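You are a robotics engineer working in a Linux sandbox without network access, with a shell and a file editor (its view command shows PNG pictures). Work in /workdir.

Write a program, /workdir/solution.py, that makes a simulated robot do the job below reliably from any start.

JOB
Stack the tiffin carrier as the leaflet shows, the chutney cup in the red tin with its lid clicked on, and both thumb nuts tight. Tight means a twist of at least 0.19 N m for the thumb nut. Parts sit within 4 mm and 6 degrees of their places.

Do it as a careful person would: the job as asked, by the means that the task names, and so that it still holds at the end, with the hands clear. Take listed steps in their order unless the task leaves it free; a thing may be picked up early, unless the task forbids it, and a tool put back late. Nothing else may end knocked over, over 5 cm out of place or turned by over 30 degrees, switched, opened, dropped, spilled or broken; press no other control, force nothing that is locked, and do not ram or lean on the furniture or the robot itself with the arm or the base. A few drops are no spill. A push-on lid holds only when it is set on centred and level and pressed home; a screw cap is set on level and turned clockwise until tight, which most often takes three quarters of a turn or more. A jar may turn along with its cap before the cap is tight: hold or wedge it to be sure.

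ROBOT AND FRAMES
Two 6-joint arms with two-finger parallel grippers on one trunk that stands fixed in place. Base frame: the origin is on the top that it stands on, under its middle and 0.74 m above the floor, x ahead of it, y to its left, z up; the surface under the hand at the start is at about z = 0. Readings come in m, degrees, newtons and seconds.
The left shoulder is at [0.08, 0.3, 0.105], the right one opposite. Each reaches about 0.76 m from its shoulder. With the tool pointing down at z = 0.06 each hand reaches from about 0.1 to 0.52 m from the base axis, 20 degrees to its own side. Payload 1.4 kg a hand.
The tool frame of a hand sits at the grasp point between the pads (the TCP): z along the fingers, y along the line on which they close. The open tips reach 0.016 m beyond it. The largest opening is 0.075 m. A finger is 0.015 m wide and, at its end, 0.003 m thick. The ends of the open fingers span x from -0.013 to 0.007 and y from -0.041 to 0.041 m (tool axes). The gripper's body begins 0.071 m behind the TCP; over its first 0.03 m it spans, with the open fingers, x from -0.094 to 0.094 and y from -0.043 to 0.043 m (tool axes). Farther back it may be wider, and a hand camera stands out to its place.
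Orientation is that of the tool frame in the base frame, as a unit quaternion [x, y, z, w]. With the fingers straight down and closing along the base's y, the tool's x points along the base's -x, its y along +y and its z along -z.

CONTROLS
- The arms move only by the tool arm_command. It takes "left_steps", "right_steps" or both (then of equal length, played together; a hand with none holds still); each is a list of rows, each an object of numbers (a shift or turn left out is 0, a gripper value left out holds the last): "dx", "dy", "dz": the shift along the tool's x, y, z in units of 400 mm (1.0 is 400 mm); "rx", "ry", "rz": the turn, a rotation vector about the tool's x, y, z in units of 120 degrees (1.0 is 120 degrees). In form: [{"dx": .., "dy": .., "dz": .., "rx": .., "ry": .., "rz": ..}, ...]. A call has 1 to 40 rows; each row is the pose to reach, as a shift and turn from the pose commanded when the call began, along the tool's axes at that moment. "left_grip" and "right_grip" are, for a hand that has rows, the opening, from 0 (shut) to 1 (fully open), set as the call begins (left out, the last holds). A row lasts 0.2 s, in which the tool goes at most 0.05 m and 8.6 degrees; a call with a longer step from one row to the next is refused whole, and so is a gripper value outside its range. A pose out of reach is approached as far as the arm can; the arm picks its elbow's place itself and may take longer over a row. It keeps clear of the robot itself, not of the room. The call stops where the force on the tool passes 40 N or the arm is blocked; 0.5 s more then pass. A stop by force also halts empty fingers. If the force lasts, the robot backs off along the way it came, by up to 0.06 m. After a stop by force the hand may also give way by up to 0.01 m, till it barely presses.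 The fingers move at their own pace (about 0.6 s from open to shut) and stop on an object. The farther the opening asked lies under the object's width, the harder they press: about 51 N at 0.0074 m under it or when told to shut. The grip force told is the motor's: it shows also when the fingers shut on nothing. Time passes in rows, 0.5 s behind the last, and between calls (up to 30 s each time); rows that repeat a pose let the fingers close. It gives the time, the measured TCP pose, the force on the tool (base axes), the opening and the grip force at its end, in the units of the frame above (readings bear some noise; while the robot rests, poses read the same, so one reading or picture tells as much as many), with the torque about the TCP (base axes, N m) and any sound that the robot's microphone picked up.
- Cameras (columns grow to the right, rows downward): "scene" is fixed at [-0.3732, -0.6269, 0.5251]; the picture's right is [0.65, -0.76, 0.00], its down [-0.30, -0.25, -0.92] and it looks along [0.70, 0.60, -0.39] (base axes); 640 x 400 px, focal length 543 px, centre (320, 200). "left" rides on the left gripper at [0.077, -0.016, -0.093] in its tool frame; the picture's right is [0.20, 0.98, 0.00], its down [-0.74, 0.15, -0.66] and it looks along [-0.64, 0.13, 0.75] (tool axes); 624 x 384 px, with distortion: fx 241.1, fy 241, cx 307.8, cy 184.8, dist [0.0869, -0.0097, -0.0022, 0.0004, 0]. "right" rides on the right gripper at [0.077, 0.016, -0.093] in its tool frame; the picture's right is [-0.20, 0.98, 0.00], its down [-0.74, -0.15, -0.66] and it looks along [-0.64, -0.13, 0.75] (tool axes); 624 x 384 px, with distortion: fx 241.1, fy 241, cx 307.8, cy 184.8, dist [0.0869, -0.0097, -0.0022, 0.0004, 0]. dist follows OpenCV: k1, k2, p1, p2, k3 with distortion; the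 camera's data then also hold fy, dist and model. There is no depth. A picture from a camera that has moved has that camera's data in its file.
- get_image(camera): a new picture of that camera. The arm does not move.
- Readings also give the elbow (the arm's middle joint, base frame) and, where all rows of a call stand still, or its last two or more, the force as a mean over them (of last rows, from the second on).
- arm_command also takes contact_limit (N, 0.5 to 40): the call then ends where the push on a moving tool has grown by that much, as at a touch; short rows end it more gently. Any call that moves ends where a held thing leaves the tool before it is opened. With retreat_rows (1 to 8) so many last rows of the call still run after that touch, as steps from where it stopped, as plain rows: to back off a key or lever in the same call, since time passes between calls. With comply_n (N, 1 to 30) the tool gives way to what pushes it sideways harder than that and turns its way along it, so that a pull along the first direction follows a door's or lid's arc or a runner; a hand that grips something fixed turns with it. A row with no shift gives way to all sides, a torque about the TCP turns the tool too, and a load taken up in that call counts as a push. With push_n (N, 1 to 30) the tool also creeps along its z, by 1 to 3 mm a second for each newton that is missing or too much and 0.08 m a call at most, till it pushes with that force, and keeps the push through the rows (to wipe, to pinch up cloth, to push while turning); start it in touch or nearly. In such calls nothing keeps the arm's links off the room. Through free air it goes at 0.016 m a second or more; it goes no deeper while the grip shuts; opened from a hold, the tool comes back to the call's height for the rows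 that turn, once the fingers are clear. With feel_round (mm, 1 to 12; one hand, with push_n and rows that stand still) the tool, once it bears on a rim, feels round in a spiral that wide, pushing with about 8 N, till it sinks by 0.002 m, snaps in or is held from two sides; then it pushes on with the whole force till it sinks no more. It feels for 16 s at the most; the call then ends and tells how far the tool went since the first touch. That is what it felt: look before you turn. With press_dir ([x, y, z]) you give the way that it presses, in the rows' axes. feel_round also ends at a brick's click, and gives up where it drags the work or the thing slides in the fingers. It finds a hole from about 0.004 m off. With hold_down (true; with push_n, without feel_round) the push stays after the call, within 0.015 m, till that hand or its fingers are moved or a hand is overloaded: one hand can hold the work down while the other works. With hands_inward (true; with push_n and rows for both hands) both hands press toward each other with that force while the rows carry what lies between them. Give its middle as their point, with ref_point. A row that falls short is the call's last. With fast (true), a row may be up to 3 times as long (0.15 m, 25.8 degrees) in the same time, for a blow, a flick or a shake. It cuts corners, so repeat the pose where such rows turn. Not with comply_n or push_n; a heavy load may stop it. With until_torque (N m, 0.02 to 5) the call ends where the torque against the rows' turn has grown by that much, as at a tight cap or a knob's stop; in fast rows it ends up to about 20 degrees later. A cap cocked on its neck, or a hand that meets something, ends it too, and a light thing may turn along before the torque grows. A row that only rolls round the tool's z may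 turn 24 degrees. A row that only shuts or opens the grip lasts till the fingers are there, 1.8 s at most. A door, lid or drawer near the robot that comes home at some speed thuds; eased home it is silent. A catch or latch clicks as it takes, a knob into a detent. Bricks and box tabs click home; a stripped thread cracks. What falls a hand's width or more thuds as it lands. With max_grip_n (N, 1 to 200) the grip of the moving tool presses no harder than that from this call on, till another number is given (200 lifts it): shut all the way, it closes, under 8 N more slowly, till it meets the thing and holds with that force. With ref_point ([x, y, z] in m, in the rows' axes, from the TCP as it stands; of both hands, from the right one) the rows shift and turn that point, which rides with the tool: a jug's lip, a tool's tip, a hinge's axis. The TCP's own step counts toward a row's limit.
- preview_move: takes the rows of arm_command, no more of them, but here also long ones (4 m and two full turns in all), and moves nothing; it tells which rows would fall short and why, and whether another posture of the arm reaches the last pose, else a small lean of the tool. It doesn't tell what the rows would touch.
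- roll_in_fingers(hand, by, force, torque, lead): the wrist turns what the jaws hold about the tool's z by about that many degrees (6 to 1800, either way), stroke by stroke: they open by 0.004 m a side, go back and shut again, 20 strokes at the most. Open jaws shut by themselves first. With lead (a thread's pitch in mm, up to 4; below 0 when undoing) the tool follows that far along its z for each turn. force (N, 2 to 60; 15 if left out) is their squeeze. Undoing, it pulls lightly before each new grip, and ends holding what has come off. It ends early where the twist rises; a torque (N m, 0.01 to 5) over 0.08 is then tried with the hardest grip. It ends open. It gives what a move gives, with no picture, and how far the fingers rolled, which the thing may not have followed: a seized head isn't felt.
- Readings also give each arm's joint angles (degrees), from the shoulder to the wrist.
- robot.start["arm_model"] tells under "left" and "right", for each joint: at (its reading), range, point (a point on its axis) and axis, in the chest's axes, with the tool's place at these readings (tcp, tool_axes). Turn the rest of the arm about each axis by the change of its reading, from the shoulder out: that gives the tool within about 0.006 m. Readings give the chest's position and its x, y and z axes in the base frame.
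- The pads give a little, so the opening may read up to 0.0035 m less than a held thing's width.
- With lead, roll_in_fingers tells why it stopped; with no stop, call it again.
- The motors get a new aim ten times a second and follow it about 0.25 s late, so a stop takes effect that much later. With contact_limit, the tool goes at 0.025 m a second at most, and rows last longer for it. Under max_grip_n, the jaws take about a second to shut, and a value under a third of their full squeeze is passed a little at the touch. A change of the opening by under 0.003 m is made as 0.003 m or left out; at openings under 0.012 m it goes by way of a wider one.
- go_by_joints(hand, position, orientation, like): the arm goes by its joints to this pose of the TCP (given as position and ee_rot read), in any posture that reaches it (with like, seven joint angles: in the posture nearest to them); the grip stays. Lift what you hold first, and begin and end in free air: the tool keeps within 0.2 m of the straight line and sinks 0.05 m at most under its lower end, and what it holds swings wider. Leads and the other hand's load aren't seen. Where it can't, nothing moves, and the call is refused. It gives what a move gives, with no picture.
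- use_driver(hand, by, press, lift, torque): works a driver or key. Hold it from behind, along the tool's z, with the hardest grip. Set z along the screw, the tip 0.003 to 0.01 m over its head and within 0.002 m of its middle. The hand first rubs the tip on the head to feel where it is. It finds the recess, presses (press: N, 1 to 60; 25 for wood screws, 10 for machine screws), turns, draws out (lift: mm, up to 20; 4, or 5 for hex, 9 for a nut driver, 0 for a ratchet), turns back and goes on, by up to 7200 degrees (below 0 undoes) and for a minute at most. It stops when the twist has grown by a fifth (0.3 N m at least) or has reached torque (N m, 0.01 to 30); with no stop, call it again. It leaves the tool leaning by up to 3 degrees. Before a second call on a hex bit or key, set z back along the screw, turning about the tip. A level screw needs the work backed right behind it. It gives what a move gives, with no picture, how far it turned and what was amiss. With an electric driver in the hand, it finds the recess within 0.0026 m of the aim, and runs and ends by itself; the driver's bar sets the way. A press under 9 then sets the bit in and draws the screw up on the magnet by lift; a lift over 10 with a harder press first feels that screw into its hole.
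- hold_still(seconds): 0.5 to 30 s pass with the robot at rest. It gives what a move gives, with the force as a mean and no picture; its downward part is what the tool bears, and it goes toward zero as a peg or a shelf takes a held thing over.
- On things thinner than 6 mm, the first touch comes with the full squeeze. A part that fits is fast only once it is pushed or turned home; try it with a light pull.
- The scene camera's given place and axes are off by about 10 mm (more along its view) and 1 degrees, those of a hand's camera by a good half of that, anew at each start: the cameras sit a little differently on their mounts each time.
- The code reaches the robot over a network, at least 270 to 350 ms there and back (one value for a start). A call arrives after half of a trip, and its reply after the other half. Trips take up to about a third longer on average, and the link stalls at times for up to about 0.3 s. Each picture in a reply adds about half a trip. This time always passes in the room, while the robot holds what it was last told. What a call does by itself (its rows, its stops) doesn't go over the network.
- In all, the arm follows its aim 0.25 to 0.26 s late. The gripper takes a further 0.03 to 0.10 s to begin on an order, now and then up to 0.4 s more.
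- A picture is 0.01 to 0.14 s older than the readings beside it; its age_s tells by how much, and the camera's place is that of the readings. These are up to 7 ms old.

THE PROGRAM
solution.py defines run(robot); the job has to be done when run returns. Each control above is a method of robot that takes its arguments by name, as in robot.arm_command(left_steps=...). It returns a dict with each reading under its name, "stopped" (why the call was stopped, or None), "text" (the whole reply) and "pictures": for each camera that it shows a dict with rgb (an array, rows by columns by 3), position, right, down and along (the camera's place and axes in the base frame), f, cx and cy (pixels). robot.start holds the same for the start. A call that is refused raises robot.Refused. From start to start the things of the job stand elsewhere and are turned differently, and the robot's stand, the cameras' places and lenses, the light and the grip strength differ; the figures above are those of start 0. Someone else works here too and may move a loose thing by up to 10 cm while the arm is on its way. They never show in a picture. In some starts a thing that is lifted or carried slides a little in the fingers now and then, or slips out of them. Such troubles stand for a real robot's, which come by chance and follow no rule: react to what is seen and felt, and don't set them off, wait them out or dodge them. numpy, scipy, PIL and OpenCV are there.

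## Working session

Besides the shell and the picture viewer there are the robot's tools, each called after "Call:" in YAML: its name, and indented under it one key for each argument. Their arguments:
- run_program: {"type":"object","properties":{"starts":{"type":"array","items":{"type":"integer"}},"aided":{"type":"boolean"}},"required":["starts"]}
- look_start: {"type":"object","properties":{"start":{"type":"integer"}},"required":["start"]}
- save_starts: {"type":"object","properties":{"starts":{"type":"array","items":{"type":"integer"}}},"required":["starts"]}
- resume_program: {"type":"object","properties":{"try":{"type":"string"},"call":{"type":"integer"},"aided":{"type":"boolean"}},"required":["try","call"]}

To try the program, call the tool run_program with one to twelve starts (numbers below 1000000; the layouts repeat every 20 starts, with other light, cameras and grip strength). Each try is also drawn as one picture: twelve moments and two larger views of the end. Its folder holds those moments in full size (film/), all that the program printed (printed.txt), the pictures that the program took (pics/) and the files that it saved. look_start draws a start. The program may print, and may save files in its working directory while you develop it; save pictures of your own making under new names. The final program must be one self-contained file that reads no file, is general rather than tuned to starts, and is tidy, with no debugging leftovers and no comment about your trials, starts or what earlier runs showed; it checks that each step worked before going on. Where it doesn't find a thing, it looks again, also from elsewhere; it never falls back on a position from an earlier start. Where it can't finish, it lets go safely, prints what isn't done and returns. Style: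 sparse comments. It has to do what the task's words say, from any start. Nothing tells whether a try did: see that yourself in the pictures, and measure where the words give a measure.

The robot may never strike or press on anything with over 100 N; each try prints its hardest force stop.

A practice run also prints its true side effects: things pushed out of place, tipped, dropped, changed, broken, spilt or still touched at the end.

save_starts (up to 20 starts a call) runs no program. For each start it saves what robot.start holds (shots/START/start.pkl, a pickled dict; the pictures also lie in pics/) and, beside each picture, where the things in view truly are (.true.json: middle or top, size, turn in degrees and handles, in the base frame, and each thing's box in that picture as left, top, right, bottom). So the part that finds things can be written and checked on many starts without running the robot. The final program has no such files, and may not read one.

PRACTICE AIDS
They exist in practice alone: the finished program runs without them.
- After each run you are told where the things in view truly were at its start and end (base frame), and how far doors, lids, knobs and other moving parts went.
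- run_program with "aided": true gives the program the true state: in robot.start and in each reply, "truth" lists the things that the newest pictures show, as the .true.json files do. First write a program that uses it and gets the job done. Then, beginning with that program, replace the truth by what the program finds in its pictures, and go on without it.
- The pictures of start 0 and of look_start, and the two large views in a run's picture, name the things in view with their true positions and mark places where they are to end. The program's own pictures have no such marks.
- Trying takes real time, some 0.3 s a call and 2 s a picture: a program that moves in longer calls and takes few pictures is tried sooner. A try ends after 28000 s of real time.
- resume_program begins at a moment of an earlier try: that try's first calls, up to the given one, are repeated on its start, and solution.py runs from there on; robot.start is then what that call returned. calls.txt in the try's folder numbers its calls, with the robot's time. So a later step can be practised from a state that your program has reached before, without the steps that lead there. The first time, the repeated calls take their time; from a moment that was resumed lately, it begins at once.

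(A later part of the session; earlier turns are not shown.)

```bash
cd /workdir; cat src/plan.py; cat tmp/droptest.py; grep -E "note (DROP|GOT|PUT|UNF|orient)|setback|refound" runs/031_start6/trace.txt | tail -n +8 | head -60
```

```text
# ---------------------------------------------------------------- planning

LEANS = np.arange(-60, 61, 5.0)
HOVER, STAND_OFF = 0.1, 0.055
TIP_OUTLINE = ((0.006, 0.01), (0.006, 0.016), (0, 0.0135), (-0.007, 0.011), (-0.011, 0.006))


class Hold:
    """The ways to hold a thing: tool poses in its frame, by turn about its axis and by style."""

    def __init__(self, styles, awkward, turns, width, play, force):
        self.poses = turn("z", np.arange(turns)[:, None] * 360 / turns) @ styles
        self.awkward, self.width, self.gape, self.force = awkward, width, min(width + 2 * play, WIDEST), force
        self.loose = max(width + 0.007, 0.013)
        self.sweep = np.array([[(x, s * y, z) for x, z in TIP_OUTLINE] for s in (-1, 1)
                               for y in np.linspace(width / 2 + 0.002, self.gape / 2 + 0.0025, 3)])


def by_wall():
    styles = [shift(0, s * TIN_RADIUS, TIN_HEIGHT - 0.006) @ leaning(LEANS) @ shift(0.004, 0, -0.002) for s in (-1, 1)]
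    return Hold(np.concatenate(styles), np.tile(LEANS, 2), 48, 0.003, 0.0105, 200)


def by_sides(radius, height, lowest, middle, play, force):
    """Across a cylinder: from either end with the fingertips no nearer to the other than lowest, or at its middle."""
    s, c = np.sin(rad(LEANS)), np.cos(rad(LEANS))
    drop = np.maximum(0.0055 * s + 0.0025 * c, -0.008 * s - 0.0025 * c)
    upright = shift(0.0001 * LEANS, 0, lowest + drop) @ leaning(LEANS) @ shift(-0.001, 0, -0.0135)
    styles, awkward = [upright, shift(0, 0, height) @ turn("x", 180) @ upright[::2]], [LEANS, LEANS[::2]]
    for depth, unease in ((0.009, 70), (0.013, 85)):
        styles.append(shift(0, 0, middle) @ leaning(np.arange(75, 286, 15.0)) @ shift(0, 0, -depth))
        awkward.append(np.full(len(styles[-1]), unease))
    over_rim = RIM - TRAY + 0.001
    if lowest < over_rim < height - 0.004:
        styles.append(raised(upright[np.isin(LEANS, (-20, 25, 30, 35))], over_rim - lowest))
        awkward.append(np.full(len(styles[-1]), 100))
    return Hold(np.concatenate(styles), np.concatenate(awkward), 48, 2 * radius, play, force)


def by_bar():
    lean, tilt = (a.ravel() for a in np.meshgrid(LEANS, np.arange(-100, 101, 5.0)))
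    depth = np.where(np.abs(tilt) > 60, 0.012, 0.004)
    styles = shift(0, 0, 0.034) @ turn("x", tilt) @ leaning(lean) @ shift(0.002, 0, -depth)
    return Hold(styles, np.hypot(lean, np.minimum(np.abs(tilt), 75)), 2, 0.0134, 0.009, 200)


def strain(arm, poses, rise, opening, skip=()):
    """How poorly the arm stands at each pose and can rise from it; infinite where it can't."""
    shape, poses = poses.shape[:-2], poses.reshape(-1, 4, 4)
    q = arm.hand.joints_for(poses)
    margin = np.minimum(joint_margin(q), joint_margin(arm.hand.joints_for(raised(poses, rise))))
    cost, able = np.full(len(poses), np.inf), margin > 3
    if able.any():
        room = arm.room(arm.balls(q[able], opening, False), skip, arm.other.rest)
        tight = ((0.012 - room).clip(0) ** 2).sum(1) / 0.012 ** 2
        cost[able] = np.where(room.min(1) > 0, tight + ((13 - margin[able]).clip(0) / 6) ** 2, np.inf)
    return cost.reshape(shape)


def random_tools(headings, least, most):
    leans, rolls = RANDOM.uniform(least, most, len(headings)), RANDOM.uniform(-180, 180, len(headings))
    return turn("z", headings) @ leaning(leans) @ turn("z", rolls)


def meeting(giver, hold, cost):
    """Where the giver can offer its load, and a hold of low cost in which the other hand can take it there."""
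    taker, thing, grasps, n = giver.other, giver.held(), hold.poses.reshape(-1, 4, 4), 4000
    giving = placed(hand_balls(giver.side, hold.gape), inv(thing.local))
    giving = np.r_[giving, placed(hand_balls(giver.side, hold.width), inv(thing.local))]
    giving[:, 3] += 0.012 * (giving[:, 3] > 0.015)
    room = np.minimum(*(apart(placed(hand_balls(taker.side, opening), backed(grasps, by)), giving).min(1)
                        for opening, by in ((hold.width, 0), (hold.gape, 0.015))))
    cost = np.where(room > 0, cost.ravel() + ((0.006 - room).clip(0) / 0.003) ** 2, np.inf)
    some = np.argsort(cost + RANDOM.uniform(0, 1.5, len(cost)))[:60]
    tools = random_tools(RANDOM.uniform(-120, 30, n) * SIGN[giver.side], 10, 120)
    tools[:, :3, 3] = RANDOM.uniform((0.2, -0.25, 0.1), (0.45, 0.25, 0.36), (n, 3))
    offer = strain(giver, tools, 0, hold.gape) + 6 * tools[:, 2, 3]
    tools, offer = (values[np.argsort(offer)[:500]] for values in (tools, offer))
    total = offer[:, None] + cost[some] + strain(taker, (tools @ thing.local)[:, None] @ grasps[some], 0, hold.gape)
    for i, k in np.argwhere(np.isfinite(total))[np.argsort(total[np.isfinite(total)])][:600]:
        ends = ((giver, tools[i]), (taker, tools[i] @ thing.local @ grasps[some[k]]))
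        q = [arm.hand.joints_for(np.array([backed(T, d) for d in (0, STAND_OFF / 2, STAND_OFF)])) for arm, T in ends]
        if all((joint_margin(way) > 5).all() and np.ptp(way, axis=0).max() < 30 for way in q):
            balls = [arm.balls(way, hold.gape, False) for (arm, _), way in zip(ends, q)]
            if min(giver.scene.room(b[:, 1:]).min() for b in balls) > MARGIN and all(
                    apart(balls[j][2], balls[1 - j][0]).min() > BERTH for j in (0, 1)):
                return tools[i], grasps[some[k]]
    raise Setback("the hands can't meet")


def sight(targets, eyes, seen):
    """What cameras at eyes tell about the shift and turn of a thing whose points they see."""
    rays = targets - eyes[:, None]
    length = norm(rays, axis=2, keepdims=True)
    across = np.eye(3) - rays[..., None] * rays[..., None, :] / length[..., None] ** 2
    across *= (seen[..., None] / length ** 2)[..., None]
    swing = np.cross(UP, targets - targets.mean(0))
    J = np.dstack([np.broadcast_to(np.eye(3), (len(targets), 3, 3)), swing / norm(swing, axis=1).mean()])
    return (J.swapaxes(1, 2) @ across @ J).sum(1)


def in_view(arm, tools, targets, blinds):
    cameras = tools @ arm.hand.camera.local
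    seen = arm.hand.lens.shows(apply(inv(cameras), targets), 45)
    own = apply(inv(tools), targets).reshape(-1, 3)
    seen &= ~hand_shape(arm.side, arm.hand.opening).hides(own, arm.hand.camera.local[:3, 3], 0.011).reshape(seen.shape)
    for shape, T in blinds:
        for k, target in enumerate(apply(inv(T), targets)):
            seen[:, k] &= ~shape.hides(apply(inv(T), cameras[:, :3, 3]), target, 0.001)
    return cameras[:, :3, 3], seen


def vantage(arm, targets, blinds, known, avoid=None, steep=-1.0):
    """Joint readings from which the arm's camera adds most to what is known of the targets."""
    n, centre = 12000, targets.mean(0)
    heading = deg(np.arctan2(*(centre - arm_root(arm.side))[1::-1]))
    tools = random_tools(heading + RANDOM.uniform(-90, 90, n), 0, 100)
    rays = np.c_[RANDOM.uniform(-0.7, 0.7, n), RANDOM.uniform(-0.5, 0.2, n), np.ones(n)]
    points = apply(arm.hand.camera.local, rays / norm(rays, axis=1, keepdims=True) * RANDOM.uniform(0.15, 0.34, (n, 1)))
    tools[:, :3, 3] = centre - np.einsum("nij,nj->ni", tools[:, :3, :3], points)
    q, tools = np.r_[[arm.q], arm.hand.joints_for(tools)], np.r_[[arm.pose()], tools]
    able = joint_margin(q) > 4
    q, (eyes, seen) = q[able], in_view(arm, tools[able], targets, blinds)
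    doubt = np.sqrt(np.diagonal(inv(sight(targets, eyes, seen) + known + 2 * np.eye(4)), 0, 1, 2) @ (1, 1, 0.3, 1))
    shallow = (steep - (eyes - centre)[:, 2] / norm(eyes - centre, axis=1)).clip(0)
    cost = doubt * (3 - 2 * seen.mean(1)) * (1 + 0.25 * span(q, arm.q)) * (1 + 10 * shallow)
    for batch in np.array_split(np.argsort(cost), len(cost) // 100 + 1):
        balls = arm.balls(q[batch])
        room = arm.room(balls) if avoid is None else np.minimum(arm.room(balls), apart(balls, avoid) - BERTH)
        free = batch[room.min(1) > MARGIN + 0.005]
        if len(free):
            debug("vantage", arm, q[free[0]], doubt[free[0]], seen[free[0]], eyes[free[0]] - centre)
            return q[free[0]]
    raise Blocked("no place from which the %s hand could look" % arm.side)
def main(robot):
    global JOB,CAP
    CAP=1500
    JOB=job=Job(robot);sc=job.scene;job.survey()
    rng=np.random.default_rng(int(abs(sc.frame.pose()[0,3])*1e6))
    def get(step):
        th=step.thing
        if not th.known:job.search(th)
        arm=job.holder() or job.fetch(step)
        if step.from_below(inv(th.local)):arm=job.hand_over(arm,step)
        job.watch(arm);say('note GOT',th.name,est(th),tru(th));step.tried=dict.fromkeys(SIDES,0)
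    def drop(step,home,lo,hi):
        th=step.thing;arm=job.holder()
        P=np.array([shift(*home[:2]+rng.uniform(-.015,.015,2),rng.uniform(.06,.11))@turn('z',rng.uniform(0,360))@turn('x',rng.uniform(lo,hi))@turn('z',rng.uniform(0,360))@inv(th.middle) for _ in range(1500)])
        T=P@inv(th.local);c=strain(arm,T,0,step.hold.gape);k=c.argmin()
        if not np.isfinite(c[k]):say('note no drop pose');return
        job.make_way(arm,T[k],job.column(arm,T[k],0,step.hold.gape))
        with suppress(Setback):arm.grip(step.hold.gape)
        th.lose();say('note DROP',th.name,round(tilt_of(P[k])));arm.perch=arm.pose()[2,3]+.03;arm.rise()
    S=job.steps
    for step,ranges in((S[4],[(50,100),(20,70),(60,120)]),(S[5],[(40,110)]),(S[7],[(20,60)]),(S[8],[(30,100)])):
        th=step.thing;sc.focus=[th,step.base]
        try:
            if not th.known:job.persist(job.search,th)
            home=th.pose()[:3,3].copy()
            for lo,hi in ranges:
                job.persist(get,step)
                with suppress(Setback):drop(step,home,lo,hi)
            if step is S[4]:job.persist(job.put,step);say('note PUT',th.name,est(th),tru(th))
            else:job.persist(get,step);job.persist(job.recover,0)
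        except Unfinished as e:
            say('note UNFINISHED',e);print('unfinished',e)
            with suppress(Exception):job.recover(0)
    job.withdraw()
  80  246.0 refound chutney cup [482.2 202.2   5.5   0.    1. ] [482, 199, 4, 28, 54, 0]
  95  285.6 note GOT chutney cup [482.2 202.   82.6   0.1   3.2] [482, 200, 83, 107, 54, 0]
  97  294.4 note DROP chutney cup 63
 107  319.5 note orient 3 [(18, 0.67, 1.0), (21, 0.64, 1.0), (19, 0.61, 1.0)]
 107  319.5 refound chutney cup [486.3 172.4   3.6   0.    1.6] [488, 171, 4, 28, 169, 0]
 142  413.3 note PUT chutney cup [443.1 322.7  11.5  -8.4   0.7] [443, 320, 12, 36, 160, 0]
 154  448.9 note GOT cup lid [384.9 187.8  94.4   0.2   1.5] [384, 186, 95, 105, -90, 0]
 156  458.6 note DROP cup lid 56
 163  479.1 refound blue tin [306. 278.   4.  20.   0.] [305, 277, 4, 52, -95, 0]
 165  481.9 note orient 180 [(45, 0.77, 1.0), (22, 0.55, 1.0), (22, 0.55, 1.0)]
 165  481.9 refound cup lid [435.7 206.7  14.8 -20.  179.4] [435, 206, 4, 14, 90, 180]
 194  552.2 note GOT cup lid [447.4  70.1 146.    1.2  97.2] [445, 63, 112, 176, 30, 98]
 194  552.2 setback there is no room to set the cup lid down
 194  552.2 setback there is no room to set the cup lid down
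 194  552.2 setback there is no room to set the cup lid down
 194  552.2 setback there is no room to set the cup lid down
 194  552.2 setback there is no room to set the cup lid down
 194  552.2 setback there is no room to set the cup lid down
 194  552.2 setback there is no room to set the cup lid down
 194  552.2 setback there is no room to set the cup lid down
 194  552.2 setback there is no room to set the cup lid down
 194  552.2 setback there is no room to set the cup lid down
 194  552.2 note UNFINISHED there is no room to set the cup lid down
 195  552.2 note GOT handle [ 301.5 -381.8    4.1   98.2    0.1] [300, -384, 4, 45, -82, 0]
 196  552.2 note GOT handle [ 301.5 -381.8    4.1   98.2    0.1] [300, -384, 4, 45, -82, 0]
 196  552.2 setback there is no room to set the cup lid down
 196  552.2 setback there is no room to set the cup lid down
 196  552.2 setback there is no room to set the cup lid down
 196  552.2 setback there is no room to set the cup lid down
 196  552.2 setback there is no room to set the cup lid down
 196  552.2 setback there is no room to set the cup lid down
 196  552.2 setback there is no room to set the cup lid down
 196  552.2 setback there is no room to set the cup lid down
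 196  552.2 setback there is no room to set the cup lid down
 196  552.2 setback there is no room to set the cup lid down
 196  552.2 note UNFINISHED there is no room to set the cup lid down
 196  552.2 setback the hands can't meet
 196  552.2 setback there is no room to set the cup lid down
 196  552.2 setback there is no room to set the cup lid down
 196  552.2 setback there is no room to set the cup lid down
 196  552.2 setback there is no room to set the cup lid down
 196  552.2 setback there is no room to set the cup lid down
 196  552.2 setback there is no room to set the cup lid down
 196  552.2 setback there is no room to set the cup lid down
 196  552.2 setback there is no room to set the cup lid down
 196  552.2 setback there is no room to set the cup lid down
 196  552.2 note UNFINISHED there is no room to set the cup lid down
```

```bash
cd /workdir; cat src/arm.py
```

```text
# ---------------------------------------------------------------- moving an arm

LAG = np.array([0.35, 0.35, 0.33, 0.6, 0.58, 0.63])  # degrees by which friction holds each joint back
LAG_BY_LOAD, SAG_BY_LOAD = np.array([[0, 0.125, 0.1, 0.45, 1.0, 0], [0, 0.025, 0, 0.15, 0.5, 0]])
STIFFNESS = np.array([80.0, 80.0, 80.0, 10.0, 10.0, 10.0])
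LEAD = np.array([0.0, 0.0, 0.0, 0.8, 0.8, 0.8])  # rows by which the wrist trails the arm
LEVERS = rad([0.45, 0.45, 0.35, 0.27, 0.25, 0.25])
MARGIN, BERTH = 0.025, 0.02  # room kept round a travelling arm, and more of it between the arms
WIDEST, EMPTY = 0.075, 0.0009
AXES = ("dx", "dy", "dz", "rx", "ry", "rz")
REST = np.array([40.0, -25, 85, 82, 0, 0])
MIRROR = {"left": np.ones(6), "right": np.array([-1, 1, 1, 1, -1, -1])}
FINGERTIP = np.array([0.006, 0.0, 0.016])

# millimetres in the tool frame: z, x of each ball, y beyond the pad, radius
FINGER_BALLS = ((11, (3, -4), 1.5, 3), (0, (3, -5, -13), 2, 3.5),
                (-15, (2, -7, -16, -25), 3, 4.5), (-28, (0, -12, -24, -36), 6, 6.5),
                (-42, (-2, -17, -32, -47), 10, 9), (-57, (-4, -23, -42, -61), 13, 11))
LINK_BALLS = [np.array(balls) for balls in (
    [(0, 0, z, 0.048) for z in np.linspace(0, UPPER_ARM, 6)],
    [(FOREARM[0], 0, z, 0.045) for z in np.linspace(0.02, FOREARM[2], 6)],
    [(0, 0, 0.04, 0.045), (0, 0, WRIST, 0.045), (-0.045, 0, 0.04, 0.03), (-0.06, 0, WRIST, 0.036)])]


class Setback(Exception):
    """A step went wrong, but may be tried again."""


class Stopped(Setback):
    """A call ended early, at a touch or a twist."""


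class Slipped(Stopped):
    """What the fingers held has left them."""


class Blocked(Setback):
    """There is no room for a move."""


def hand_balls(side, opening):
    balls = [(x, s * (y + 500 * opening), z, r) for s in (-1, 1) for z, xs, y, r in FINGER_BALLS for x in xs]
    balls += [(x, y, -83, 23) for x in (-75, -44, -13) for y in (-26, 0, 26)]
    balls += [(-44, 0, -115, 38), (-44, 0, -150, 38)]
    balls += [(80, -16 * SIGN[side], -98, 28), (45, 0, -112, 20), (15, 0, -120, 20)]
    return np.array(balls) / 1000


def placed(balls, T):
    """Balls (x, y, z, radius) as they lie at each of the poses T."""
    centres = apply(T, balls[:, :3])
    return np.concatenate([centres, np.broadcast_to(balls[:, 3:], centres.shape[:-1] + (1,))], -1)


def apart(balls, others):
    between = spatial.distance.cdist(balls[..., :3].reshape(-1, 3), others[:, :3]) - others[:, 3]
    return between.min(1).reshape(balls.shape[:-1]) - balls[..., 3]


def drawn_off(T, by):
    """A tool pose moved back and up, but not along the line on which the fingers close."""
    return shift(*unit(UP - T[2, 1] * T[:3, 1] - abs(T[2, 1]) * T[:3, 2]) * by) @ T


def backed(T, by):
    return T @ shift(0, 0, -by)


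def span(a, b):
    return norm((a - b) * LEVERS, axis=-1)


def line(a, b, step):
    return np.linspace(a, b, int(span(a, b) / step) + 2)[1:]


class Arm:
    def __init__(self, robot, scene, side):
        self.robot, self.scene, self.side, self.hand = robot, scene, side, scene.hands[side]
        self.aim, self.reading = read_pose(side, robot.start), robot.start
        self.bias, self.other, self.heard, self.perch = np.zeros(6), None, "", 0.0
        self.rest = REST * MIRROR[side]

    @property
    def q(self):
        return self.hand.linkage.q

    def pose(self):
        return self.hand.tool.pose()

    def held(self):
        return next((thing for thing in self.scene.things if thing.parent is self.hand.tool), None)

    def balls(self, q, opening=None, loaded=True):
        """The arm at each of the joint readings q as balls: first its links, then the hand and its load."""
        chain = [self.hand.linkage.base @ link for link in links(self.side, q + self.hand.linkage.bend(q))]
        tool = hand_balls(self.side, self.hand.opening if opening is None else opening)
        if loaded and self.held():
            tool = np.r_[tool, placed(self.held().balls, self.held().local)]
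        return np.concatenate([placed(b, T) for b, T in zip(LINK_BALLS + [tool], chain[:3] + chain[4:])], -2)

    def room(self, balls, skip=(), other_at=None):
        """For each ball, the way to the nearest obstacle."""
        tool = balls[:, sum(map(len, LINK_BALLS)):]
        room = self.scene.room(balls, skip)
        room[:, 0] = np.inf  # the shoulder stays where it is
        foot = np.broadcast_to((*arm_root(self.side)[:2], 0.035, 0.055), balls[:, :1].shape)
        trunk = np.concatenate([balls[:, :4], foot], 1)
        own = norm(tool[:, :, None, :3] - trunk[:, None, :, :3], axis=3) - trunk[:, None, :, 3]
        bulk = tool[..., 3] + 0.028 * (tool[..., 3] > 0.015)
        room[:, -tool.shape[1]:] = np.minimum(room[:, -tool.shape[1]:], own.min(2) - bulk)
        return np.minimum(room, apart(balls, self.other.balls(self.other.q if other_at is None else other_at)) - BERTH)

    def route(self, goal, opening):
        """Joint readings to pass through on a free way to the goal."""
        start = self.q

        def room(q):
            return self.room(self.balls(q, opening)).min(1)

        def passable(a, b, share):
            q = line(a, b, 0.008)
            need = np.minimum(ends[0] + 0.15 * span(q, start), ends[1] + 0.15 * span(q, goal)) - 0.002
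            return (room(q) >= np.minimum(need, MARGIN) - (1 - share) * need.clip(0, MARGIN)).all()

        ends = room(np.array([start, goal]))
        if passable(start, goal, 1):
            return [goal]
        for scatter, share in ((0.6, 1), (1.0, 1), (1.6, 1), (2.2, 1), (1.0, 0.6), (2.2, 0.6)):
            between = start + RANDOM.uniform(-0.2, 1.2, (400, 1)).clip(0, 1) * (goal - start)
            noise = RANDOM.normal(size=(400, 6)) * scatter * (16, 16, 12, 4, 8, 12) - (0, 10 * scatter, 0, 0, 0, 0)
            noise[:, 3] -= noise[:, 1] + noise[:, 2]
            vias = np.clip(between + noise, JOINT_LOW + 4, JOINT_HIGH - 4)
            vias = vias[joint_margin(vias) > 3]
            nodes = np.r_[[start, goal], vias[room(vias) > share * MARGIN][:80]]
            costs, passed = span(nodes[:, None], nodes) + 0.03, set()
            for _ in range(250):
                before, way = sparse.csgraph.dijkstra(costs, indices=1, return_predecessors=True)[1], [0]
                if before[0] < 0:
                    break
                while way[-1] != 1:
                    way.append(before[way[-1]])
                for a, b in zip(way, way[1:]):
                    if (a, b) not in passed and not passable(nodes[a], nodes[b], share):
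                        costs[a, b] = costs[b, a] = 0
                        break
                    passed.add((a, b))
                else:
                    return list(nodes[way[1:]])
        raise Blocked("no free way for the %s arm" % self.side)

    def take(self, reading):
        self.reading, self.heard = reading, self.heard + reading.get("heard", "")
        self.scene.read(reading)

    def find_aim(self):
        """After a stop the commanded pose is unknown, so command the one where the tool is."""
        self.aim, self.bias = read_pose(self.side, self.reading), np.zeros(6)
        with suppress(self.robot.Refused):
            self.take(self.robot.go_by_joints(
                hand=self.side, position=self.reading[self.side + "_position"],
                orientation=self.reading[self.side + "_ee_rot"], like=self.reading[self.side + "_joint angles"]))

    def give(self, q, force, point):
        """The joints' give under a force (base axes) on a point of the tool."""
        force = forward(self.side, q)[:3, :3].T @ force
        return deg(joint_rates(self.side, q).T @ np.r_[force, np.cross(point, force)] / STIFFNESS)

    def aims(self, path):
        """The poses to command for a row of joint readings: beyond them by what friction and the load will take."""
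        held, slack, aims = self.held(), np.zeros(6), []
        steps = np.diff(np.r_[[self.q], path, path[-1:]], axis=0)
        for q, load, step, ahead in zip(path, burden(self.side, path), steps, steps[1:]):
            slack = np.where(np.abs(step) > 0.01, np.sign(step), slack)
            sag = SAG_BY_LOAD * load + (self.give(q, -held.weight * UP, held.local[:3, 3]) if held else 0)
            lag = slack * (LAG + LAG_BY_LOAD * np.abs(load)) + ahead * LEAD
            aims.append(np.clip(q + lag + self.bias - sag, JOINT_LOW - 1, JOINT_HIGH + 1))
        return forward(self.side, np.array(aims))

    def play(self, path, opening=None):
        send({self: self.aims(path)}, opening)
        debug("play", self, path[-1], np.zeros(6))

    def travel(self, goal, opening=None):
        corners = np.array([self.q] + self.route(goal, max(self.hand.opening, opening or 0)))
        along = np.r_[0, np.cumsum(span(corners[1:], corners[:-1]))]
        t = np.linspace(0, 1, int(along[-1] / 0.026) + 4)[1:]
        t, self.bias = (t - 0.12 * np.sin(2 * np.pi * t)) * along[-1], np.zeros(6)
        self.play(np.array([np.interp(np.r_[t, t[-1]], along, joint) for joint in corners.T]).T, opening)
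        self.perch = self.hand.pose_at(goal)[2, 3]

    def joints_for(self, T):
        """Joint readings for tool poses; at the ends of the joints' ranges the tool leans a little."""
        q = self.hand.joints_for(T[..., None, :, :] @ turn("y", np.array(sorted(range(-7, 8), key=abs), float)))
        able = joint_margin(q) > 0
        if not able.any(-1).all():
            raise Setback("out of the %s arm's reach" % self.side)
        return np.take_along_axis(q, able.argmax(-1)[..., None, None], -2)[..., 0, :]

    def slide(self, T, speed, rest=2, opening=None):
        """Go straight to T; joints that would hardly move are left where they are."""
        start = self.pose()
        far, angle = gap(start, T)
        shares = np.linspace(0, 1, int(max(far, angle / 300) / speed / 0.2) + 2)[1:]
        path = self.joints_for(np.array([blend(start, T, share) for share in shares]))
        path = np.where(np.abs(path - self.q).max(0) < 0.06, self.q, path)
        self.play(np.r_[path, np.repeat(path[-1:], rest, 0)], opening)

    def rise(self):
        """Go up to the height from which the hand came down; slanting fingers first draw off what is between them."""
        if self.pose()[2, 3] < self.perch - 0.004 and abs(self.pose()[2, 1]) > 0.2 and not self.held():
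            self.slide(drawn_off(self.pose(), 0.028), 0.04, 0)
        if self.pose()[2, 3] < self.perch - 0.004:
            self.slide(raised(self.pose(), self.perch - self.pose()[2, 3]), 0.06)

    def settle(self, T):
        """Come to T exactly: back off, then return slowly the way that a descent from there goes."""
        goal = self.joints_for(T)
        down = goal - self.hand.joints_for(raised(T, 0.004))
        way = np.where(np.abs(down) > 0.05, np.sign(down), (1, 1, 1, -1, -1, 1))
        back = goal - np.nan_to_num(down) - way * (0.4, 0.4, 0.4, 0.8, 0.8, 0.8)
        self.play(np.r_[line(self.q, back, 0.012), [back] * 2, np.linspace(back, goal, 8)[1:], [goal] * 3])
        self.trim(goal, 0.7)

    def trim(self, goal, most):
        self.bias = np.clip(self.bias + np.clip(0.7 * (goal - self.q), -most, most), -1, 1)

    def nudge(self, T, tolerance):
        """Take up what is left of the way to T."""
        for _ in range(2):
            if gap(self.pose(), T)[0] > tolerance:
                goal = self.joints_for(T)
                self.play(np.array([np.where(np.abs(goal - self.q) < 0.08, self.q, goal)] * 3))
                self.trim(goal, 0.3)

    def press(self, force):
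        """Push down with the fingertips, aiming beyond them by what the joints will give."""
        ramp = np.r_[np.linspace(0, 1, 6)[1:], 1, 1, 0.5, 0, 0]
        with suppress(Stopped):
            send({self: forward(self.side, self.q - np.outer(ramp, self.give(self.q, force * UP, FINGERTIP)))})

    def grip(self, opening, force=200):
        send({self: [self.aim]}, opening, force)
        return self.hand.opening

    def look(self, things):
        return self.scene.see(self.side, self.robot.get_image(camera=self.side)["pictures"][self.side], things)


def send(aims, opening=None, force=200, **options):
    """Command a row of tool poses for one arm or for both, in as many calls as it takes."""
    arms = list(aims)
    rows, scale = [[arm.aim for arm in arms]], np.repeat([0.4, rad(120)], 3)
    for poses in zip(*aims.values()):
        moves = list(zip(rows[-1], poses))
        n = int(np.max([np.divide(gap(*move), (0.048, 8.3)) for move in moves])) + 1
        rows += [[blend(*move, (i + 1) / n) for move in moves] for i in range(n)]
    del rows[0]
    if opening is not None:
        options.update({arm.side + "_grip": float(np.clip(opening / WIDEST, 0, 1)) for arm in arms}, max_grip_n=force)
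    while rows:
        steps = np.array([[untwist(inv(arm.aim) @ T) / scale for arm, T in zip(arms, row)] for row in rows[:40]])
        count = int(np.cumprod(np.abs(steps).max((1, 2)) < 0.98).sum())
        for i, arm in enumerate(arms):
            options[arm.side + "_steps"] = [dict(zip(AXES, step)) for step in steps[:count, i].tolist()]
        reading = arms[0].robot.arm_command(**options)
        for arm, aim in zip(arms, rows[count - 1]):
            arm.aim = aim
            arm.take(reading)
        del rows[:count]
        check(arms, reading)


def check(arms, reading):
    """Raise what went wrong in a call."""
    stopped, missed, both = reading["stopped"] or "", False, (arms[0], arms[0].other)
    if stopped or "out of reach" in reading["text"]:
        debug("short", stopped[:90] or reading["text"][reading["text"].index("out of reach"):][:200])
        missed = any(np.greater(gap(arm.aim, read_pose(arm.side, reading)), (0.025, 8)).any() for arm in arms)
        for arm in both if stopped else arms:
            arm.reading = arms[0].reading
            arm.find_aim()
    slipped = "left the tool" in stopped
    for arm in both:
        if arm.held() and (slipped and arm in arms or arm.hand.opening < EMPTY):
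            arm.held().lose()
            raise Slipped("it slipped out of the fingers")
    if stopped:
        raise (Slipped if slipped else Stopped)(stopped)
    if missed:
        raise Setback("a hand couldn't follow its way")
```

```bash
cd /workdir; cat src/scene.py
```

```text
# ---------------------------------------------------------------- the scene

DRIFT = spread_of(0.7, 0.7, 0.15, 0.15)
JITTER = spread_of(0.1, 0.1, 0.06, 0.06)
FLOOR = spread_of(0.15, 0.15, 0.25, 0.15)
SLACK = spread_of(0.8, 0.8, 0.5, 0.5)
YAWS = np.arange(-90, 90, 2.5)
BOSSES = circles(*((radius, z) for radius in (0.004, 0.0065) for z in (-0.0085, -0.0075, 0.0075, 0.0085)))
MOUTH = np.array([(x, y, 0) for x in range(-18, 19) for y in range(-18, 19) if np.hypot(x, y) < 18]) / 1000
CONVINCED = 0.08  # how far the signs of which way up a thing lies have to add up


def boss_above(picture, nut, match):
    """How much more brass shows where a boss would be on top of the nut than where it should be."""
    C = match.pose() @ nut.middle
    rays = BOSSES - inv(C)[:3, 3]
    x, y, z = (BOSSES + np.linspace(-0.02, 0.02, 41)[:, None, None] * rays / norm(rays, axis=1, keepdims=True)).T
    clear = ~((np.hypot(x, y) < NUT_RADIUS + 0.0007) & (np.abs(z) < 0.0059)).any(1)
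    clear &= picture.visible(BOSSES, Shape(), C, match.others)
    brass = picture.coloured(nut.shape, picture.project(apply(C, BOSSES)))
    return np.mean(clear * brass * np.sign(BOSSES[:, 2]))


def mouth_below(picture, cup, match):
    """How likely the cup is open at the wrong end: its bottom is smooth, its mouth shows the edge of its floor."""
    C = match.pose() @ cup.middle
    eye = inv(C)[:3, 3]
    points = MOUTH + np.sign(eye[2]) * CUP_HEIGHT / 2 * UP
    points = points[picture.visible(points, Shape(), C, match.others)]
    behind = points + (points - eye) * CUP_HEIGHT / max(abs(eye[2]) - CUP_HEIGHT / 2, 0.001)
    off_floor = 1000 * (norm(behind[:, :2], axis=1) - 0.0208)
    if len(points) < 0.8 * len(MOUTH) or norm(eye) > 0.28 or min(np.mean(off_floor < -2), np.mean(off_floor > 2)) < 0.1:
        return 0.0
    tone = sample(picture.tone, picture.project(apply(C, points))[None])[0].mean(1)
    smooth = np.polynomial.polynomial.polyvander2d(*points.T[:2] / CUP_RADIUS, (3, 3))
    edged = np.c_[smooth, np.tanh((off_floor[:, None] - (-3, -1, 1, 3)) / 1.2)]
    plain, with_edge = (terms @ np.linalg.lstsq(terms, tone, rcond=None)[0] for terms in (smooth, edged))
    return -np.sign(eye[2]) * np.interp(np.std(with_edge - plain), (0.3, 0.75, 1.9), (-0.7, 0, 0.7)) * CONVINCED


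class Hand:
    def __init__(self, tracker, side, start):
        data, read = start["pictures"][side], read_pose(side, start)
        self.side, self.lens, self.mount = side, Lens(data), inv(read) @ camera_pose(data)
        self.linkage = Linkage(tracker, side, inverse(side, read))
        self.tool = Node(tracker, self.linkage, np.eye(4), DRIFT)
        self.camera = Node(tracker, self.tool, self.mount, spread_of(3.5, 7, 0.4, 0.4))
        self.opening, self.finger_fits = start[side + "_opening"], []

    def moved_to(self, q):
        keep = np.exp(-norm(q - self.linkage.q) / 60)
        self.linkage.move_to(q)
        self.tool.local = twist(keep * untwist(self.tool.local))
        self.tool.loosen(DRIFT * np.sqrt(1 - keep ** 2), keep)

    def joints_for(self, T):
        """The joint readings at which the tool truly stands at T."""
        q = inverse(self.side, inv(self.linkage.base) @ T @ inv(self.tool.local))
        return q - self.linkage.bend(q - self.linkage.errors[:6])

    def pose_at(self, q):
        return self.linkage.base @ forward(self.side, q + self.linkage.bend(q)) @ self.tool.local


class Thing(Node):
    """A part; mark is the height of its plainest outline, and it can come to rest tipped by the angles in falls."""

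    def __init__(self, tracker, name, shape, radius, height, mark, weight, eared=True, falls=()):
        super().__init__(tracker, None, np.eye(4), FLOOR)
        self.name, self.shape, self.radius, self.height, self.mark = name, shape, radius, height, mark
        self.weight, self.eared, self.floor = weight, eared, 0.0 if name == "frame" else TRAY
        self.known, self.tumbled, self.misses, self.votes, self.doubt = False, False, 0, np.zeros(len(YAWS)), 0.0
        self.middle = shift(0, 0, np.mean(shape.tubes[0][3:]))
        self.rests = [np.eye(4)] + [raised(turn("x", a), -apply(turn("x", a), shape.points)[:, 2].min()) for a in falls]
        edge = shape.points[::len(shape.points) // 50 + 1]
        self.balls = np.c_[edge, np.full(len(edge), 0.002)]

    def held(self):
        return self.parent is not None and not isinstance(self.parent, Thing)

    def lose(self):
        self.attach(None)
        self.known, self.tumbled = False, True

    def rolls(self):
        return self.tumbled and not self.eared

    def leeway(self):
        """How far it may have slid in the fingers or been pushed without anyone knowing."""
        if self.held() or self.tumbled:
            return spread_of(2.5, 2.5, 3.5, 4 * self.eared)
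        return spread_of(2.5, 0.5, 0.4, 3 * self.eared)

    def yaw_known(self):
        rivals = np.abs(wrap(YAWS - YAWS[self.votes.argmax()], 180)) > 10
        return not self.eared or self.name == "handle" or self.votes.max() - self.votes[rivals].max() > 12

    def template(self, rest):
        """The outline that gives it away from above: its points, normals and height, and the yaws to try."""
        if tilt_of(rest) > 1:
            eye = apply(inv(rest), UP)
            points, tangents, _ = self.shape.outline(eye)
            along = tangents @ rest[:2, :3].T
            level = norm(along, axis=1) > 0.4 * norm(tangents, axis=1)
            shown = np.flatnonzero(level & ~self.shape.hides(points, eye))
            shown = shown[::len(shown) // 60 + 1]
            points, yaws = apply(rest, points[shown]), range(0, 360, 5 if self.eared else 20)
            return points[:, :2], along[shown, ::-1] * (1, -1), points[:, 2].mean(), yaws
        if self.name == "handle":
            points = [(x, y) for x in np.linspace(-0.074, 0.074, 20) for y in (-0.0108, 0.0108)]
            points += [(x, y) for x in (-0.078, 0.078) for y in np.linspace(-0.007, 0.007, 6)]
            return np.array(points), np.repeat([(0, 1), (1, 0)], (40, 12), 0), self.mark, range(0, 180, 5)
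        a = np.arange(40) * np.pi / 20
        normals = np.c_[np.cos(a), np.sin(a)]
        return normals * self.radius, normals, self.mark, [0]


class Scene:
    def __init__(self, start):
        self.tracker = tracker = Tracker()
        self.hands = {side: Hand(tracker, side, start) for side in SIDES}
        self.tins = [Thing(tracker, colour + " tin", tin_shape(colour), TIN_RADIUS, TIN_HEIGHT, TIN_HEIGHT, 0.9)
                     for colour in ("green", "blue", "yellow", "red")]
        self.cap = Thing(tracker, "cup lid", cap_shape(), CAP_RADIUS, CAP_HEIGHT, CAP_HEIGHT, 0.05, False, [180])
        self.frame = Thing(tracker, "frame", frame_shape(), 0.057, ROD_TOP, 0.0083, 2.0)
        self.lid = Thing(tracker, "tiffin lid", lid_shape(), 0.0553, 0.0251, 0.0086, 0.7)
        self.handle = Thing(tracker, "handle", handle_shape(), 0.03, 0.041, 0.004, 0.5, True, [97])
        self.cup = Thing(tracker, "chutney cup", cup_shape(), CUP_RADIUS, CUP_HEIGHT, CUP_HEIGHT, 0.2, False, [90, 180])
        self.nuts = [Thing(tracker, name, nut_shape(), NUT_RADIUS, NUT_HEIGHT, NUT_HEIGHT, 0.2, False, [42, 90, 180])
                     for name in ("first thumb nut", "second thumb nut")]
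        self.things = self.tins + [self.cap, self.lid, self.frame, self.handle, self.cup] + self.nuts
        self.album, self.focus, self.homes, self.limits = [], [], {}, (np.inf, np.inf)
        self.rims = np.zeros(GRID.shape[:2])

    def loose(self):
        return [thing for thing in self.things if thing.known and thing.parent is None]

    def stack(self):
        return [thing for thing in self.things if thing.parent is self.frame and thing.eared]

    def near(self):
        """The things that matter to the work in hand."""
        return [thing for thing in self.things if thing in self.focus + [self.frame] + self.stack()[-2:]]

    def read(self, reading):
        for side, hand in self.hands.items():
            hand.moved_to(inverse(side, read_pose(side, reading)))
            hand.opening = reading[side + "_opening"]

    def room(self, balls, skip=()):
        """For each ball, the way to the table, the camera pole, the nearest thing or what stands behind the things."""
        x, y, z, radius = np.moveaxis(balls, -1, 0)
        floor = min([TRAY] + [max(apply(thing.pose(), thing.shape.points)[:, 2].min(), 0) for thing in skip])
        limit = np.where(y > self.frame.pose()[1, 3] - 0.1, *self.limits)
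        behind = np.maximum(limit + 0.3 * z - x, z - 0.29)
        room = np.minimum.reduce([z - floor, np.hypot(x, y) - 0.065, behind]) - radius
        for thing in self.things:
            if (thing.known or thing is self.frame) and thing not in skip and not thing.held():
                T = thing.pose()
                near = np.hypot(x - T[0, 3], y - T[1, 3]) < 0.12 + radius
                near &= z < T[2, 3] + thing.height + 0.04 + radius
                way = thing.shape.distance(apply(inv(T), balls[near][:, :3])) - radius[near]
                room[near] = np.minimum(room[near], way)
        return room

    def fence(self):
        """Note where things lie, and keep the arms from going beyond them, where the leaflet stands."""
        for thing in self.loose():
            if thing.pose()[2, 3] < 0.02:
                self.homes[tuple(thing.pose()[:2, 3].round(2))] = thing.pose()[:2, 3].copy(), thing.radius
        x, y = np.array([(0.35, 1.0)] + [(x + radius, y) for (x, y), radius in self.homes.values()]).T
        self.limits = x[y > self.frame.pose()[1, 3] - 0.15].max() + 0.02, x.max() + 0.06

    def chart(self):
        """Note the long straight edges that several pictures show at the height of the trays' rims."""
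        for picture in self.album:
            self.place(picture)
        edges = np.sort([picture.plan_view(RIM) for picture in self.album], 0)[-3:].mean(0, np.float32)
        v, u = np.mgrid[-20:21, -20:21]
        for k, a in enumerate(np.arange(4 * BINS) * np.pi / (4 * BINS)):
            ruler = (np.abs(u * np.cos(a) + v * np.sin(a)) < 0.5) & (np.hypot(u, v) <= 20)
            straight = cv2.morphologyEx(edges[round(k / 4) % BINS], cv2.MORPH_OPEN, ruler.astype(np.uint8))
            self.rims = np.maximum(self.rims, np.interp(straight, (18, 43), (0, 1)))

    def balked(self, points):
        """Note that something was in the way at one of the points."""
        ways = [norm(GRID - point[:2], axis=2) for point in points if point[2] < RIM]
        self.rims = self.rims + 0.5 * (np.min(ways, 0, initial=np.inf) < 0.004)

    def clutter(self, points):
        """For each point, how likely a rim is in its way."""
        u, v = np.moveaxis((points[..., :2] - GRID[0, 0]) / CELL, -1, 0)
        low = np.interp(points[..., 2], (RIM - 0.002, RIM + 0.002), (1, 0))
        return ndimage.map_coordinates(self.rims, (v, u), order=1) * low

    def place(self, picture):
        """Where the picture's camera and the two hands were, by what is known of the arms now."""
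        tools = {side: hand.pose_at(picture.joints[side]) for side, hand in self.hands.items()}
        picture.camera = tools[picture.side] @ self.hands[picture.side].camera.local
        picture.hands = [(picture.shapes[side], inv(picture.camera) @ tools[side]) for side in SIDES]

    def match(self, picture, thing, T, cov, **options):
        back, others = inv(picture.camera), list(picture.hands)
        for other in self.things:
            D = back @ other.pose()
            if other is not thing and other.known and unit(D[:3, 3]) @ unit((back @ T)[:3, 3]) > 0.4:
                others.append((other.shape, D))
        return Match(picture, thing.shape, back @ T, cov + np.diag(FLOOR ** 2), others, **options)

    def fit_fingers(self, picture, hand):
        """The fingers in the picture tell how the camera sits on the hand."""
        state = "open" if hand.opening > 0.07 else "shut" if hand.opening < 0.001 else None
        if state and hand.finger_fits.count(state) < 2 and not any(t.parent is hand.tool for t in self.things):
            hand.finger_fits.append(state)
            C, G = hand.tool.seen_from(hand.camera)
            match = Match(picture, picture.shapes[hand.side], C, G @ self.tracker.cov @ G.T + np.diag(FLOOR ** 2), [])
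            debug("fingers", picture, None, match)
            if match.quality > 0.6:
                self.tracker.absorb_match(G, match, spread_of(0.2, 0.3, 0.15, 0.15))

    def see(self, side, data, things):
        """Take in a picture of a hand's camera; returns the things that it shows where they were expected."""
        hand, picture = self.hands[side], Picture(data)
        hand.moved_to(inverse(side, camera_pose(data) @ inv(hand.mount)))
        hand.tool.loosen(JITTER)
        picture.side, picture.joints = side, {s: other.linkage.q for s, other in self.hands.items()}
        picture.shapes = {s: hand_shape(s, other.opening) for s, other in self.hands.items()}
        self.album = self.album[-11:] + [picture]
        self.fit_fingers(picture, hand)
        return [thing for thing in things if thing.known and self.track(picture, thing)]

    def review(self, things, pictures):
        """Track things through earlier pictures, taken since they last moved."""
        now = {side: hand.linkage.q for side, hand in self.hands.items()}
        for picture in pictures:
            self.hands[picture.side].moved_to(picture.joints[picture.side])
            for thing in things:
                if thing.known:
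                    self.track(picture, thing)
        for side, hand in self.hands.items():
            hand.moved_to(now[side])

    def track(self, picture, thing):
        self.place(picture)
        C, G = thing.seen_from(self.hands[picture.side].camera)
        if norm(C[:3, 3]) > 0.55:
            return False
        cov = 1.5 * G @ self.tracker.cov @ G.T + np.diag(SLACK ** 2)
        match = self.match(picture, thing, thing.pose(), cov, hops=4 if thing in self.focus else 1)
        if thing in self.focus:
            bold = self.match(picture, thing, thing.pose(), cov + np.diag(thing.leeway() ** 2), hops=8)
            if bold.score() > match.score() + 3 + 0.02 * match.amount and bold.quality > 0.5:
                if bold.twist @ match.prior @ bold.twist > 10:
                    debug("jump", picture.side, thing.name, six(twist(bold.twist)), round(match.quality, 2), round(bold.quality, 2))
                    thing.loosen(thing.leeway())
                match = bold
        debug("track", picture, thing, match)
        if match.amount < 8 or match.quality < 0.45 or match.surprise > 30:
            thing.misses += match.amount > 15 and match.quality < 0.4
            return False
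        self.tracker.absorb_match(G, match, FLOOR)
        thing.misses = 0
        if thing.tumbled and thing in self.nuts + [self.cup]:
            self.check_way_up(picture, thing, match)
        if not thing.yaw_known():
            self.place(picture)
            thing.votes = thing.votes + self.yaw_support(picture, thing, thing.pose())
            change = wrap(YAWS[thing.votes.argmax()] - yaw_of(thing.pose()), 180)
            if abs(change) > 3:
                thing.local = thing.local @ turn("z", change)
                thing.loosen(spread_of(0.3, 0, 0, 3), np.r_[np.ones(5), 0])
        return True

    def check_way_up(self, picture, thing, match):
        """A nut or the cup looks much alike both ways up; turn the estimate over once the signs speak against it."""
        sign = (mouth_below if thing is self.cup else boss_above)(picture, thing, match)
        thing.doubt = max(thing.doubt + sign, -5 * CONVINCED)
        debug("note flip", thing.name, *np.round([match.quality, sign, thing.doubt], 3).tolist(), tru(thing), round(tilt_of(thing.pose())))
        if thing.doubt > CONVINCED:
            over = thing.local @ thing.middle @ turn("x", 180) @ inv(thing.middle)
            thing.reset(thing.parent, over, thing.leeway() / 2)
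            thing.doubt = -thing.doubt

    def yaw_support(self, picture, thing, T):
        """How well the picture shows the ears of a thing that lies at T, for each of YAWS."""
        support = []
        for yaw in YAWS:
            C = inv(picture.camera) @ T @ turn("z", yaw - yaw_of(T))
            points, normals, weights = picture.trace(thing.shape, C, picture.hands, beyond=0.058)
            pixels = picture.project(apply(C, points))
            support.append(sum(picture.edges.support(pixels, normals, reach) for reach in (1, 3)) @ weights)
        return np.array(support)

    def candidates(self, picture, thing, rest, floor):
        """The likeliest poses of a thing that lies on a floor in one of its attitudes."""
        points, normals, height, yaws = thing.template(rest)
        plan, pad = picture.plan_view(floor + height), 45
        padded, (rows, columns) = np.pad(plan, ((0, 0), (pad, pad), (pad, pad))), plan.shape[1:]
        best, which = np.zeros((2, rows, columns), np.int16)
        for yaw in yaws:
            R, score = turn("z", yaw)[:2, :2], np.zeros_like(best)
            for k, (u, v) in zip(bin_of(normals @ R.T), np.round(points @ R.T / CELL).astype(int) + pad):
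                score += padded[k, v:v + rows, u:u + columns]
            best, which = np.maximum(best, score), np.where(score > best, yaw, which)
        if floor > TRAY:
            best *= norm(GRID - self.frame.pose()[:2, 3], axis=2) < (0.13 if thing.eared else 0.06)
        peaks = np.argwhere((best == ndimage.maximum_filter(best, 9)) & (best > 12 * len(points)))
        found = []
        for v, u in peaks[np.argsort(-best[tuple(peaks.T)])][:40]:
            T = standing(*GRID[v, u], floor, which[v, u]) @ rest
            if self.vacant(thing, T) and picture.colour_match(thing.shape, inv(picture.camera) @ T, []) > 0.3:
                found.append(T)
        return found[:4]

    def vacant(self, thing, T):
        """Whether the thing could lie at T, as far as the others go; one that has fallen may lean on them."""
        for other in self.things:
            twins = other in self.nuts and thing in self.nuts
            if other.known and other not in (thing, thing.parent) and (other.parent is None or twins):
                share = 0.3 if thing.tumbled and not twins else 0.8
                if gap(other.pose() @ other.middle, T @ thing.middle)[0] < share * (other.radius + thing.radius):
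                    return False
        return True

    def floors(self, thing):
        """The heights at which a thing that has fallen may lie: on the table, or on top of the stack."""
        return [TRAY / 2] + [top.pose()[2, 3] + TIN_FLOOR for top in self.stack()[:5][-1:] if not thing.eared]

    def places(self, picture, thing):
        if not thing.tumbled:
            return self.candidates(picture, thing, np.eye(4), thing.floor)
        return [T for floor in self.floors(thing) for rest in thing.rests
                for T in self.candidates(picture, thing, rest, floor)]

    def find(self, thing, pictures, least=0.0, guesses=()):
        """Search the pictures for a thing that lies loose; all that show a place have a say on it."""
        camera, found = self.hands[pictures[-1].side].camera.jacobian(), []
        tilt = 0.5 + deg(np.sqrt(np.trace((camera @ self.tracker.cov @ camera.T)[3:, 3:]) / 3))
        spread, reach = spread_of(4 * tilt, 3 * tilt, tilt, 4 if thing.eared else 0.5), 4
        if thing.tumbled:
            spread, reach = spread_of(4 * tilt, 4 * tilt, 8, 8 if thing.eared else 0.5), np.inf
        cov = np.diag(spread ** 2)
        for picture in pictures:
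            self.place(picture)
        for picture in pictures:
            for T in list(guesses) + self.places(picture, thing):
                if any(gap(T, other)[0] < 0.008 and T[:3, 2] @ other[:3, 2] > 0.95 for _, other in found):
                    continue
                match = self.match(picture, thing, T, cov, reach=reach)
                if thing.eared and thing is not self.handle and match.quality > 0.25:
                    votes = self.yaw_support(picture, thing, picture.camera @ match.pose())
                    T = T @ turn("z", YAWS[votes.argmax()] - yaw_of(T))
                    match = self.match(picture, thing, T, cov, reach=reach)
                if match.amount > 10 and match.quality > 0.5 and match.colour > 0.5:
                    if thing.tumbled:
                        T = picture.camera @ match.pose()
                        if thing in self.nuts and not self.vacant(thing, T):
                            continue
                    views = [match] + [self.match(p, thing, T, cov) for p in pictures if p is not picture]
                    found.append((sum(view.evidence(thing.rolls()) for view in views), T))
                    debug("find", picture, thing, match, T, found[-1][0])
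        evidence, T = max(found, key=lambda f: f[0], default=(0, None))
        if evidence > least:
            up = 0.3 if thing is self.frame else 2.5 if self.homes else 1
            upright = spread_of(5 * tilt, up, 0.4, 4 if thing.eared else 0.5)
            thing.reset(None, T, spread / 1.5 if thing.tumbled else upright)
            thing.known, thing.misses, thing.votes, thing.doubt = True, 0, np.zeros(len(YAWS)), 0.0
        return evidence > least

    def relocate(self, pictures):
        """Find the carrier by the tin or the lid on top of its stack."""
        frame, top, spread = self.frame, self.stack()[:5][-1], spread_of(5, 1, 0.5, 4)
        before, yaw, cov, upper = frame.local, yaw_of(top.pose()), np.diag(spread ** 2), self.stack()[-2:]

        def fit():
            return sum(self.match(p, t, t.pose(), cov).score() for p in pictures for t in upper), frame.local

        for picture in pictures:
            self.place(picture)
        options = [fit()]
        for T in [top.pose()] + [T for p in pictures for T in self.candidates(p, top, np.eye(4), top.pose()[2, 3])]:
            frame.local, votes = standing(*T[:2, 3], before[2, 3], yaw_of(before)), 0
            for picture in pictures:
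                change = picture.camera @ self.match(picture, top, top.pose(), cov, reach=4).pose() @ inv(top.pose())
                votes += sum(self.yaw_support(picture, thing, change @ thing.pose()) for thing in [frame] + upper)
            frame.local = frame.local @ turn("z", wrap(YAWS[votes.argmax()] - yaw, 180))
            options.append(fit())
        score, best = max(options, key=lambda option: option[0])
        debug("note relocate", [round(o[0]) for o in options])
        frame.reset(None, best if score > 15 else before, spread)
        return score > 15

    def orient(self, thing, pictures, guesses):
        """Try every attitude for a round thing that has fallen, at the place where the first picture showed it."""
        for picture in pictures:
            self.place(picture)
        eye, middle, poses = pictures[0].camera[:3, 3], (thing.pose() @ thing.middle)[:3, 3], list(guesses)
        floor = min(self.floors(thing), key=lambda z: abs(z - middle[2]))
        rests = thing.rests + [turn("x", aslant) for aslant in (20, 160)]
        yaws = [range(0, 360, 15) if 1 < tilt_of(rest) < 179 else [0] for rest in rests]
        for T in [thing.pose()] + [turn("z", yaw) @ rest for rest, some in zip(rests, yaws) for yaw in some]:
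            T = pose(T[:3, :3], np.zeros(3)) @ inv(thing.middle)
            height = floor - apply(T, thing.shape.points)[:, 2].min()
            poses.append(shift(*eye + (middle - eye) * (height - eye[2]) / (middle[2] - eye[2])) @ T)
        spread = spread_of(4, 4, 5, 0.5)
        fits = [[self.match(picture, thing, T, np.diag(spread ** 2)) for picture in pictures] for T in poses]
        best = np.argmax([sum(view.score() + 0.1 * view.amount for view in views) for views in fits])
        debug("note orient", round(tilt_of(poses[best])), [(round(v.score()), round(v.quality, 2), round(v.colour, 2)) for v in fits[best]])
        agreeing = sum(view.amount > 10 and view.quality > 0.48 and view.colour > 0.5 for view in fits[best])
        if agreeing >= len(pictures) - 1:
            thing.reset(None, poses[best], spread)
            thing.known, thing.misses, thing.doubt = True, 0, 0.0
        return thing.known
```

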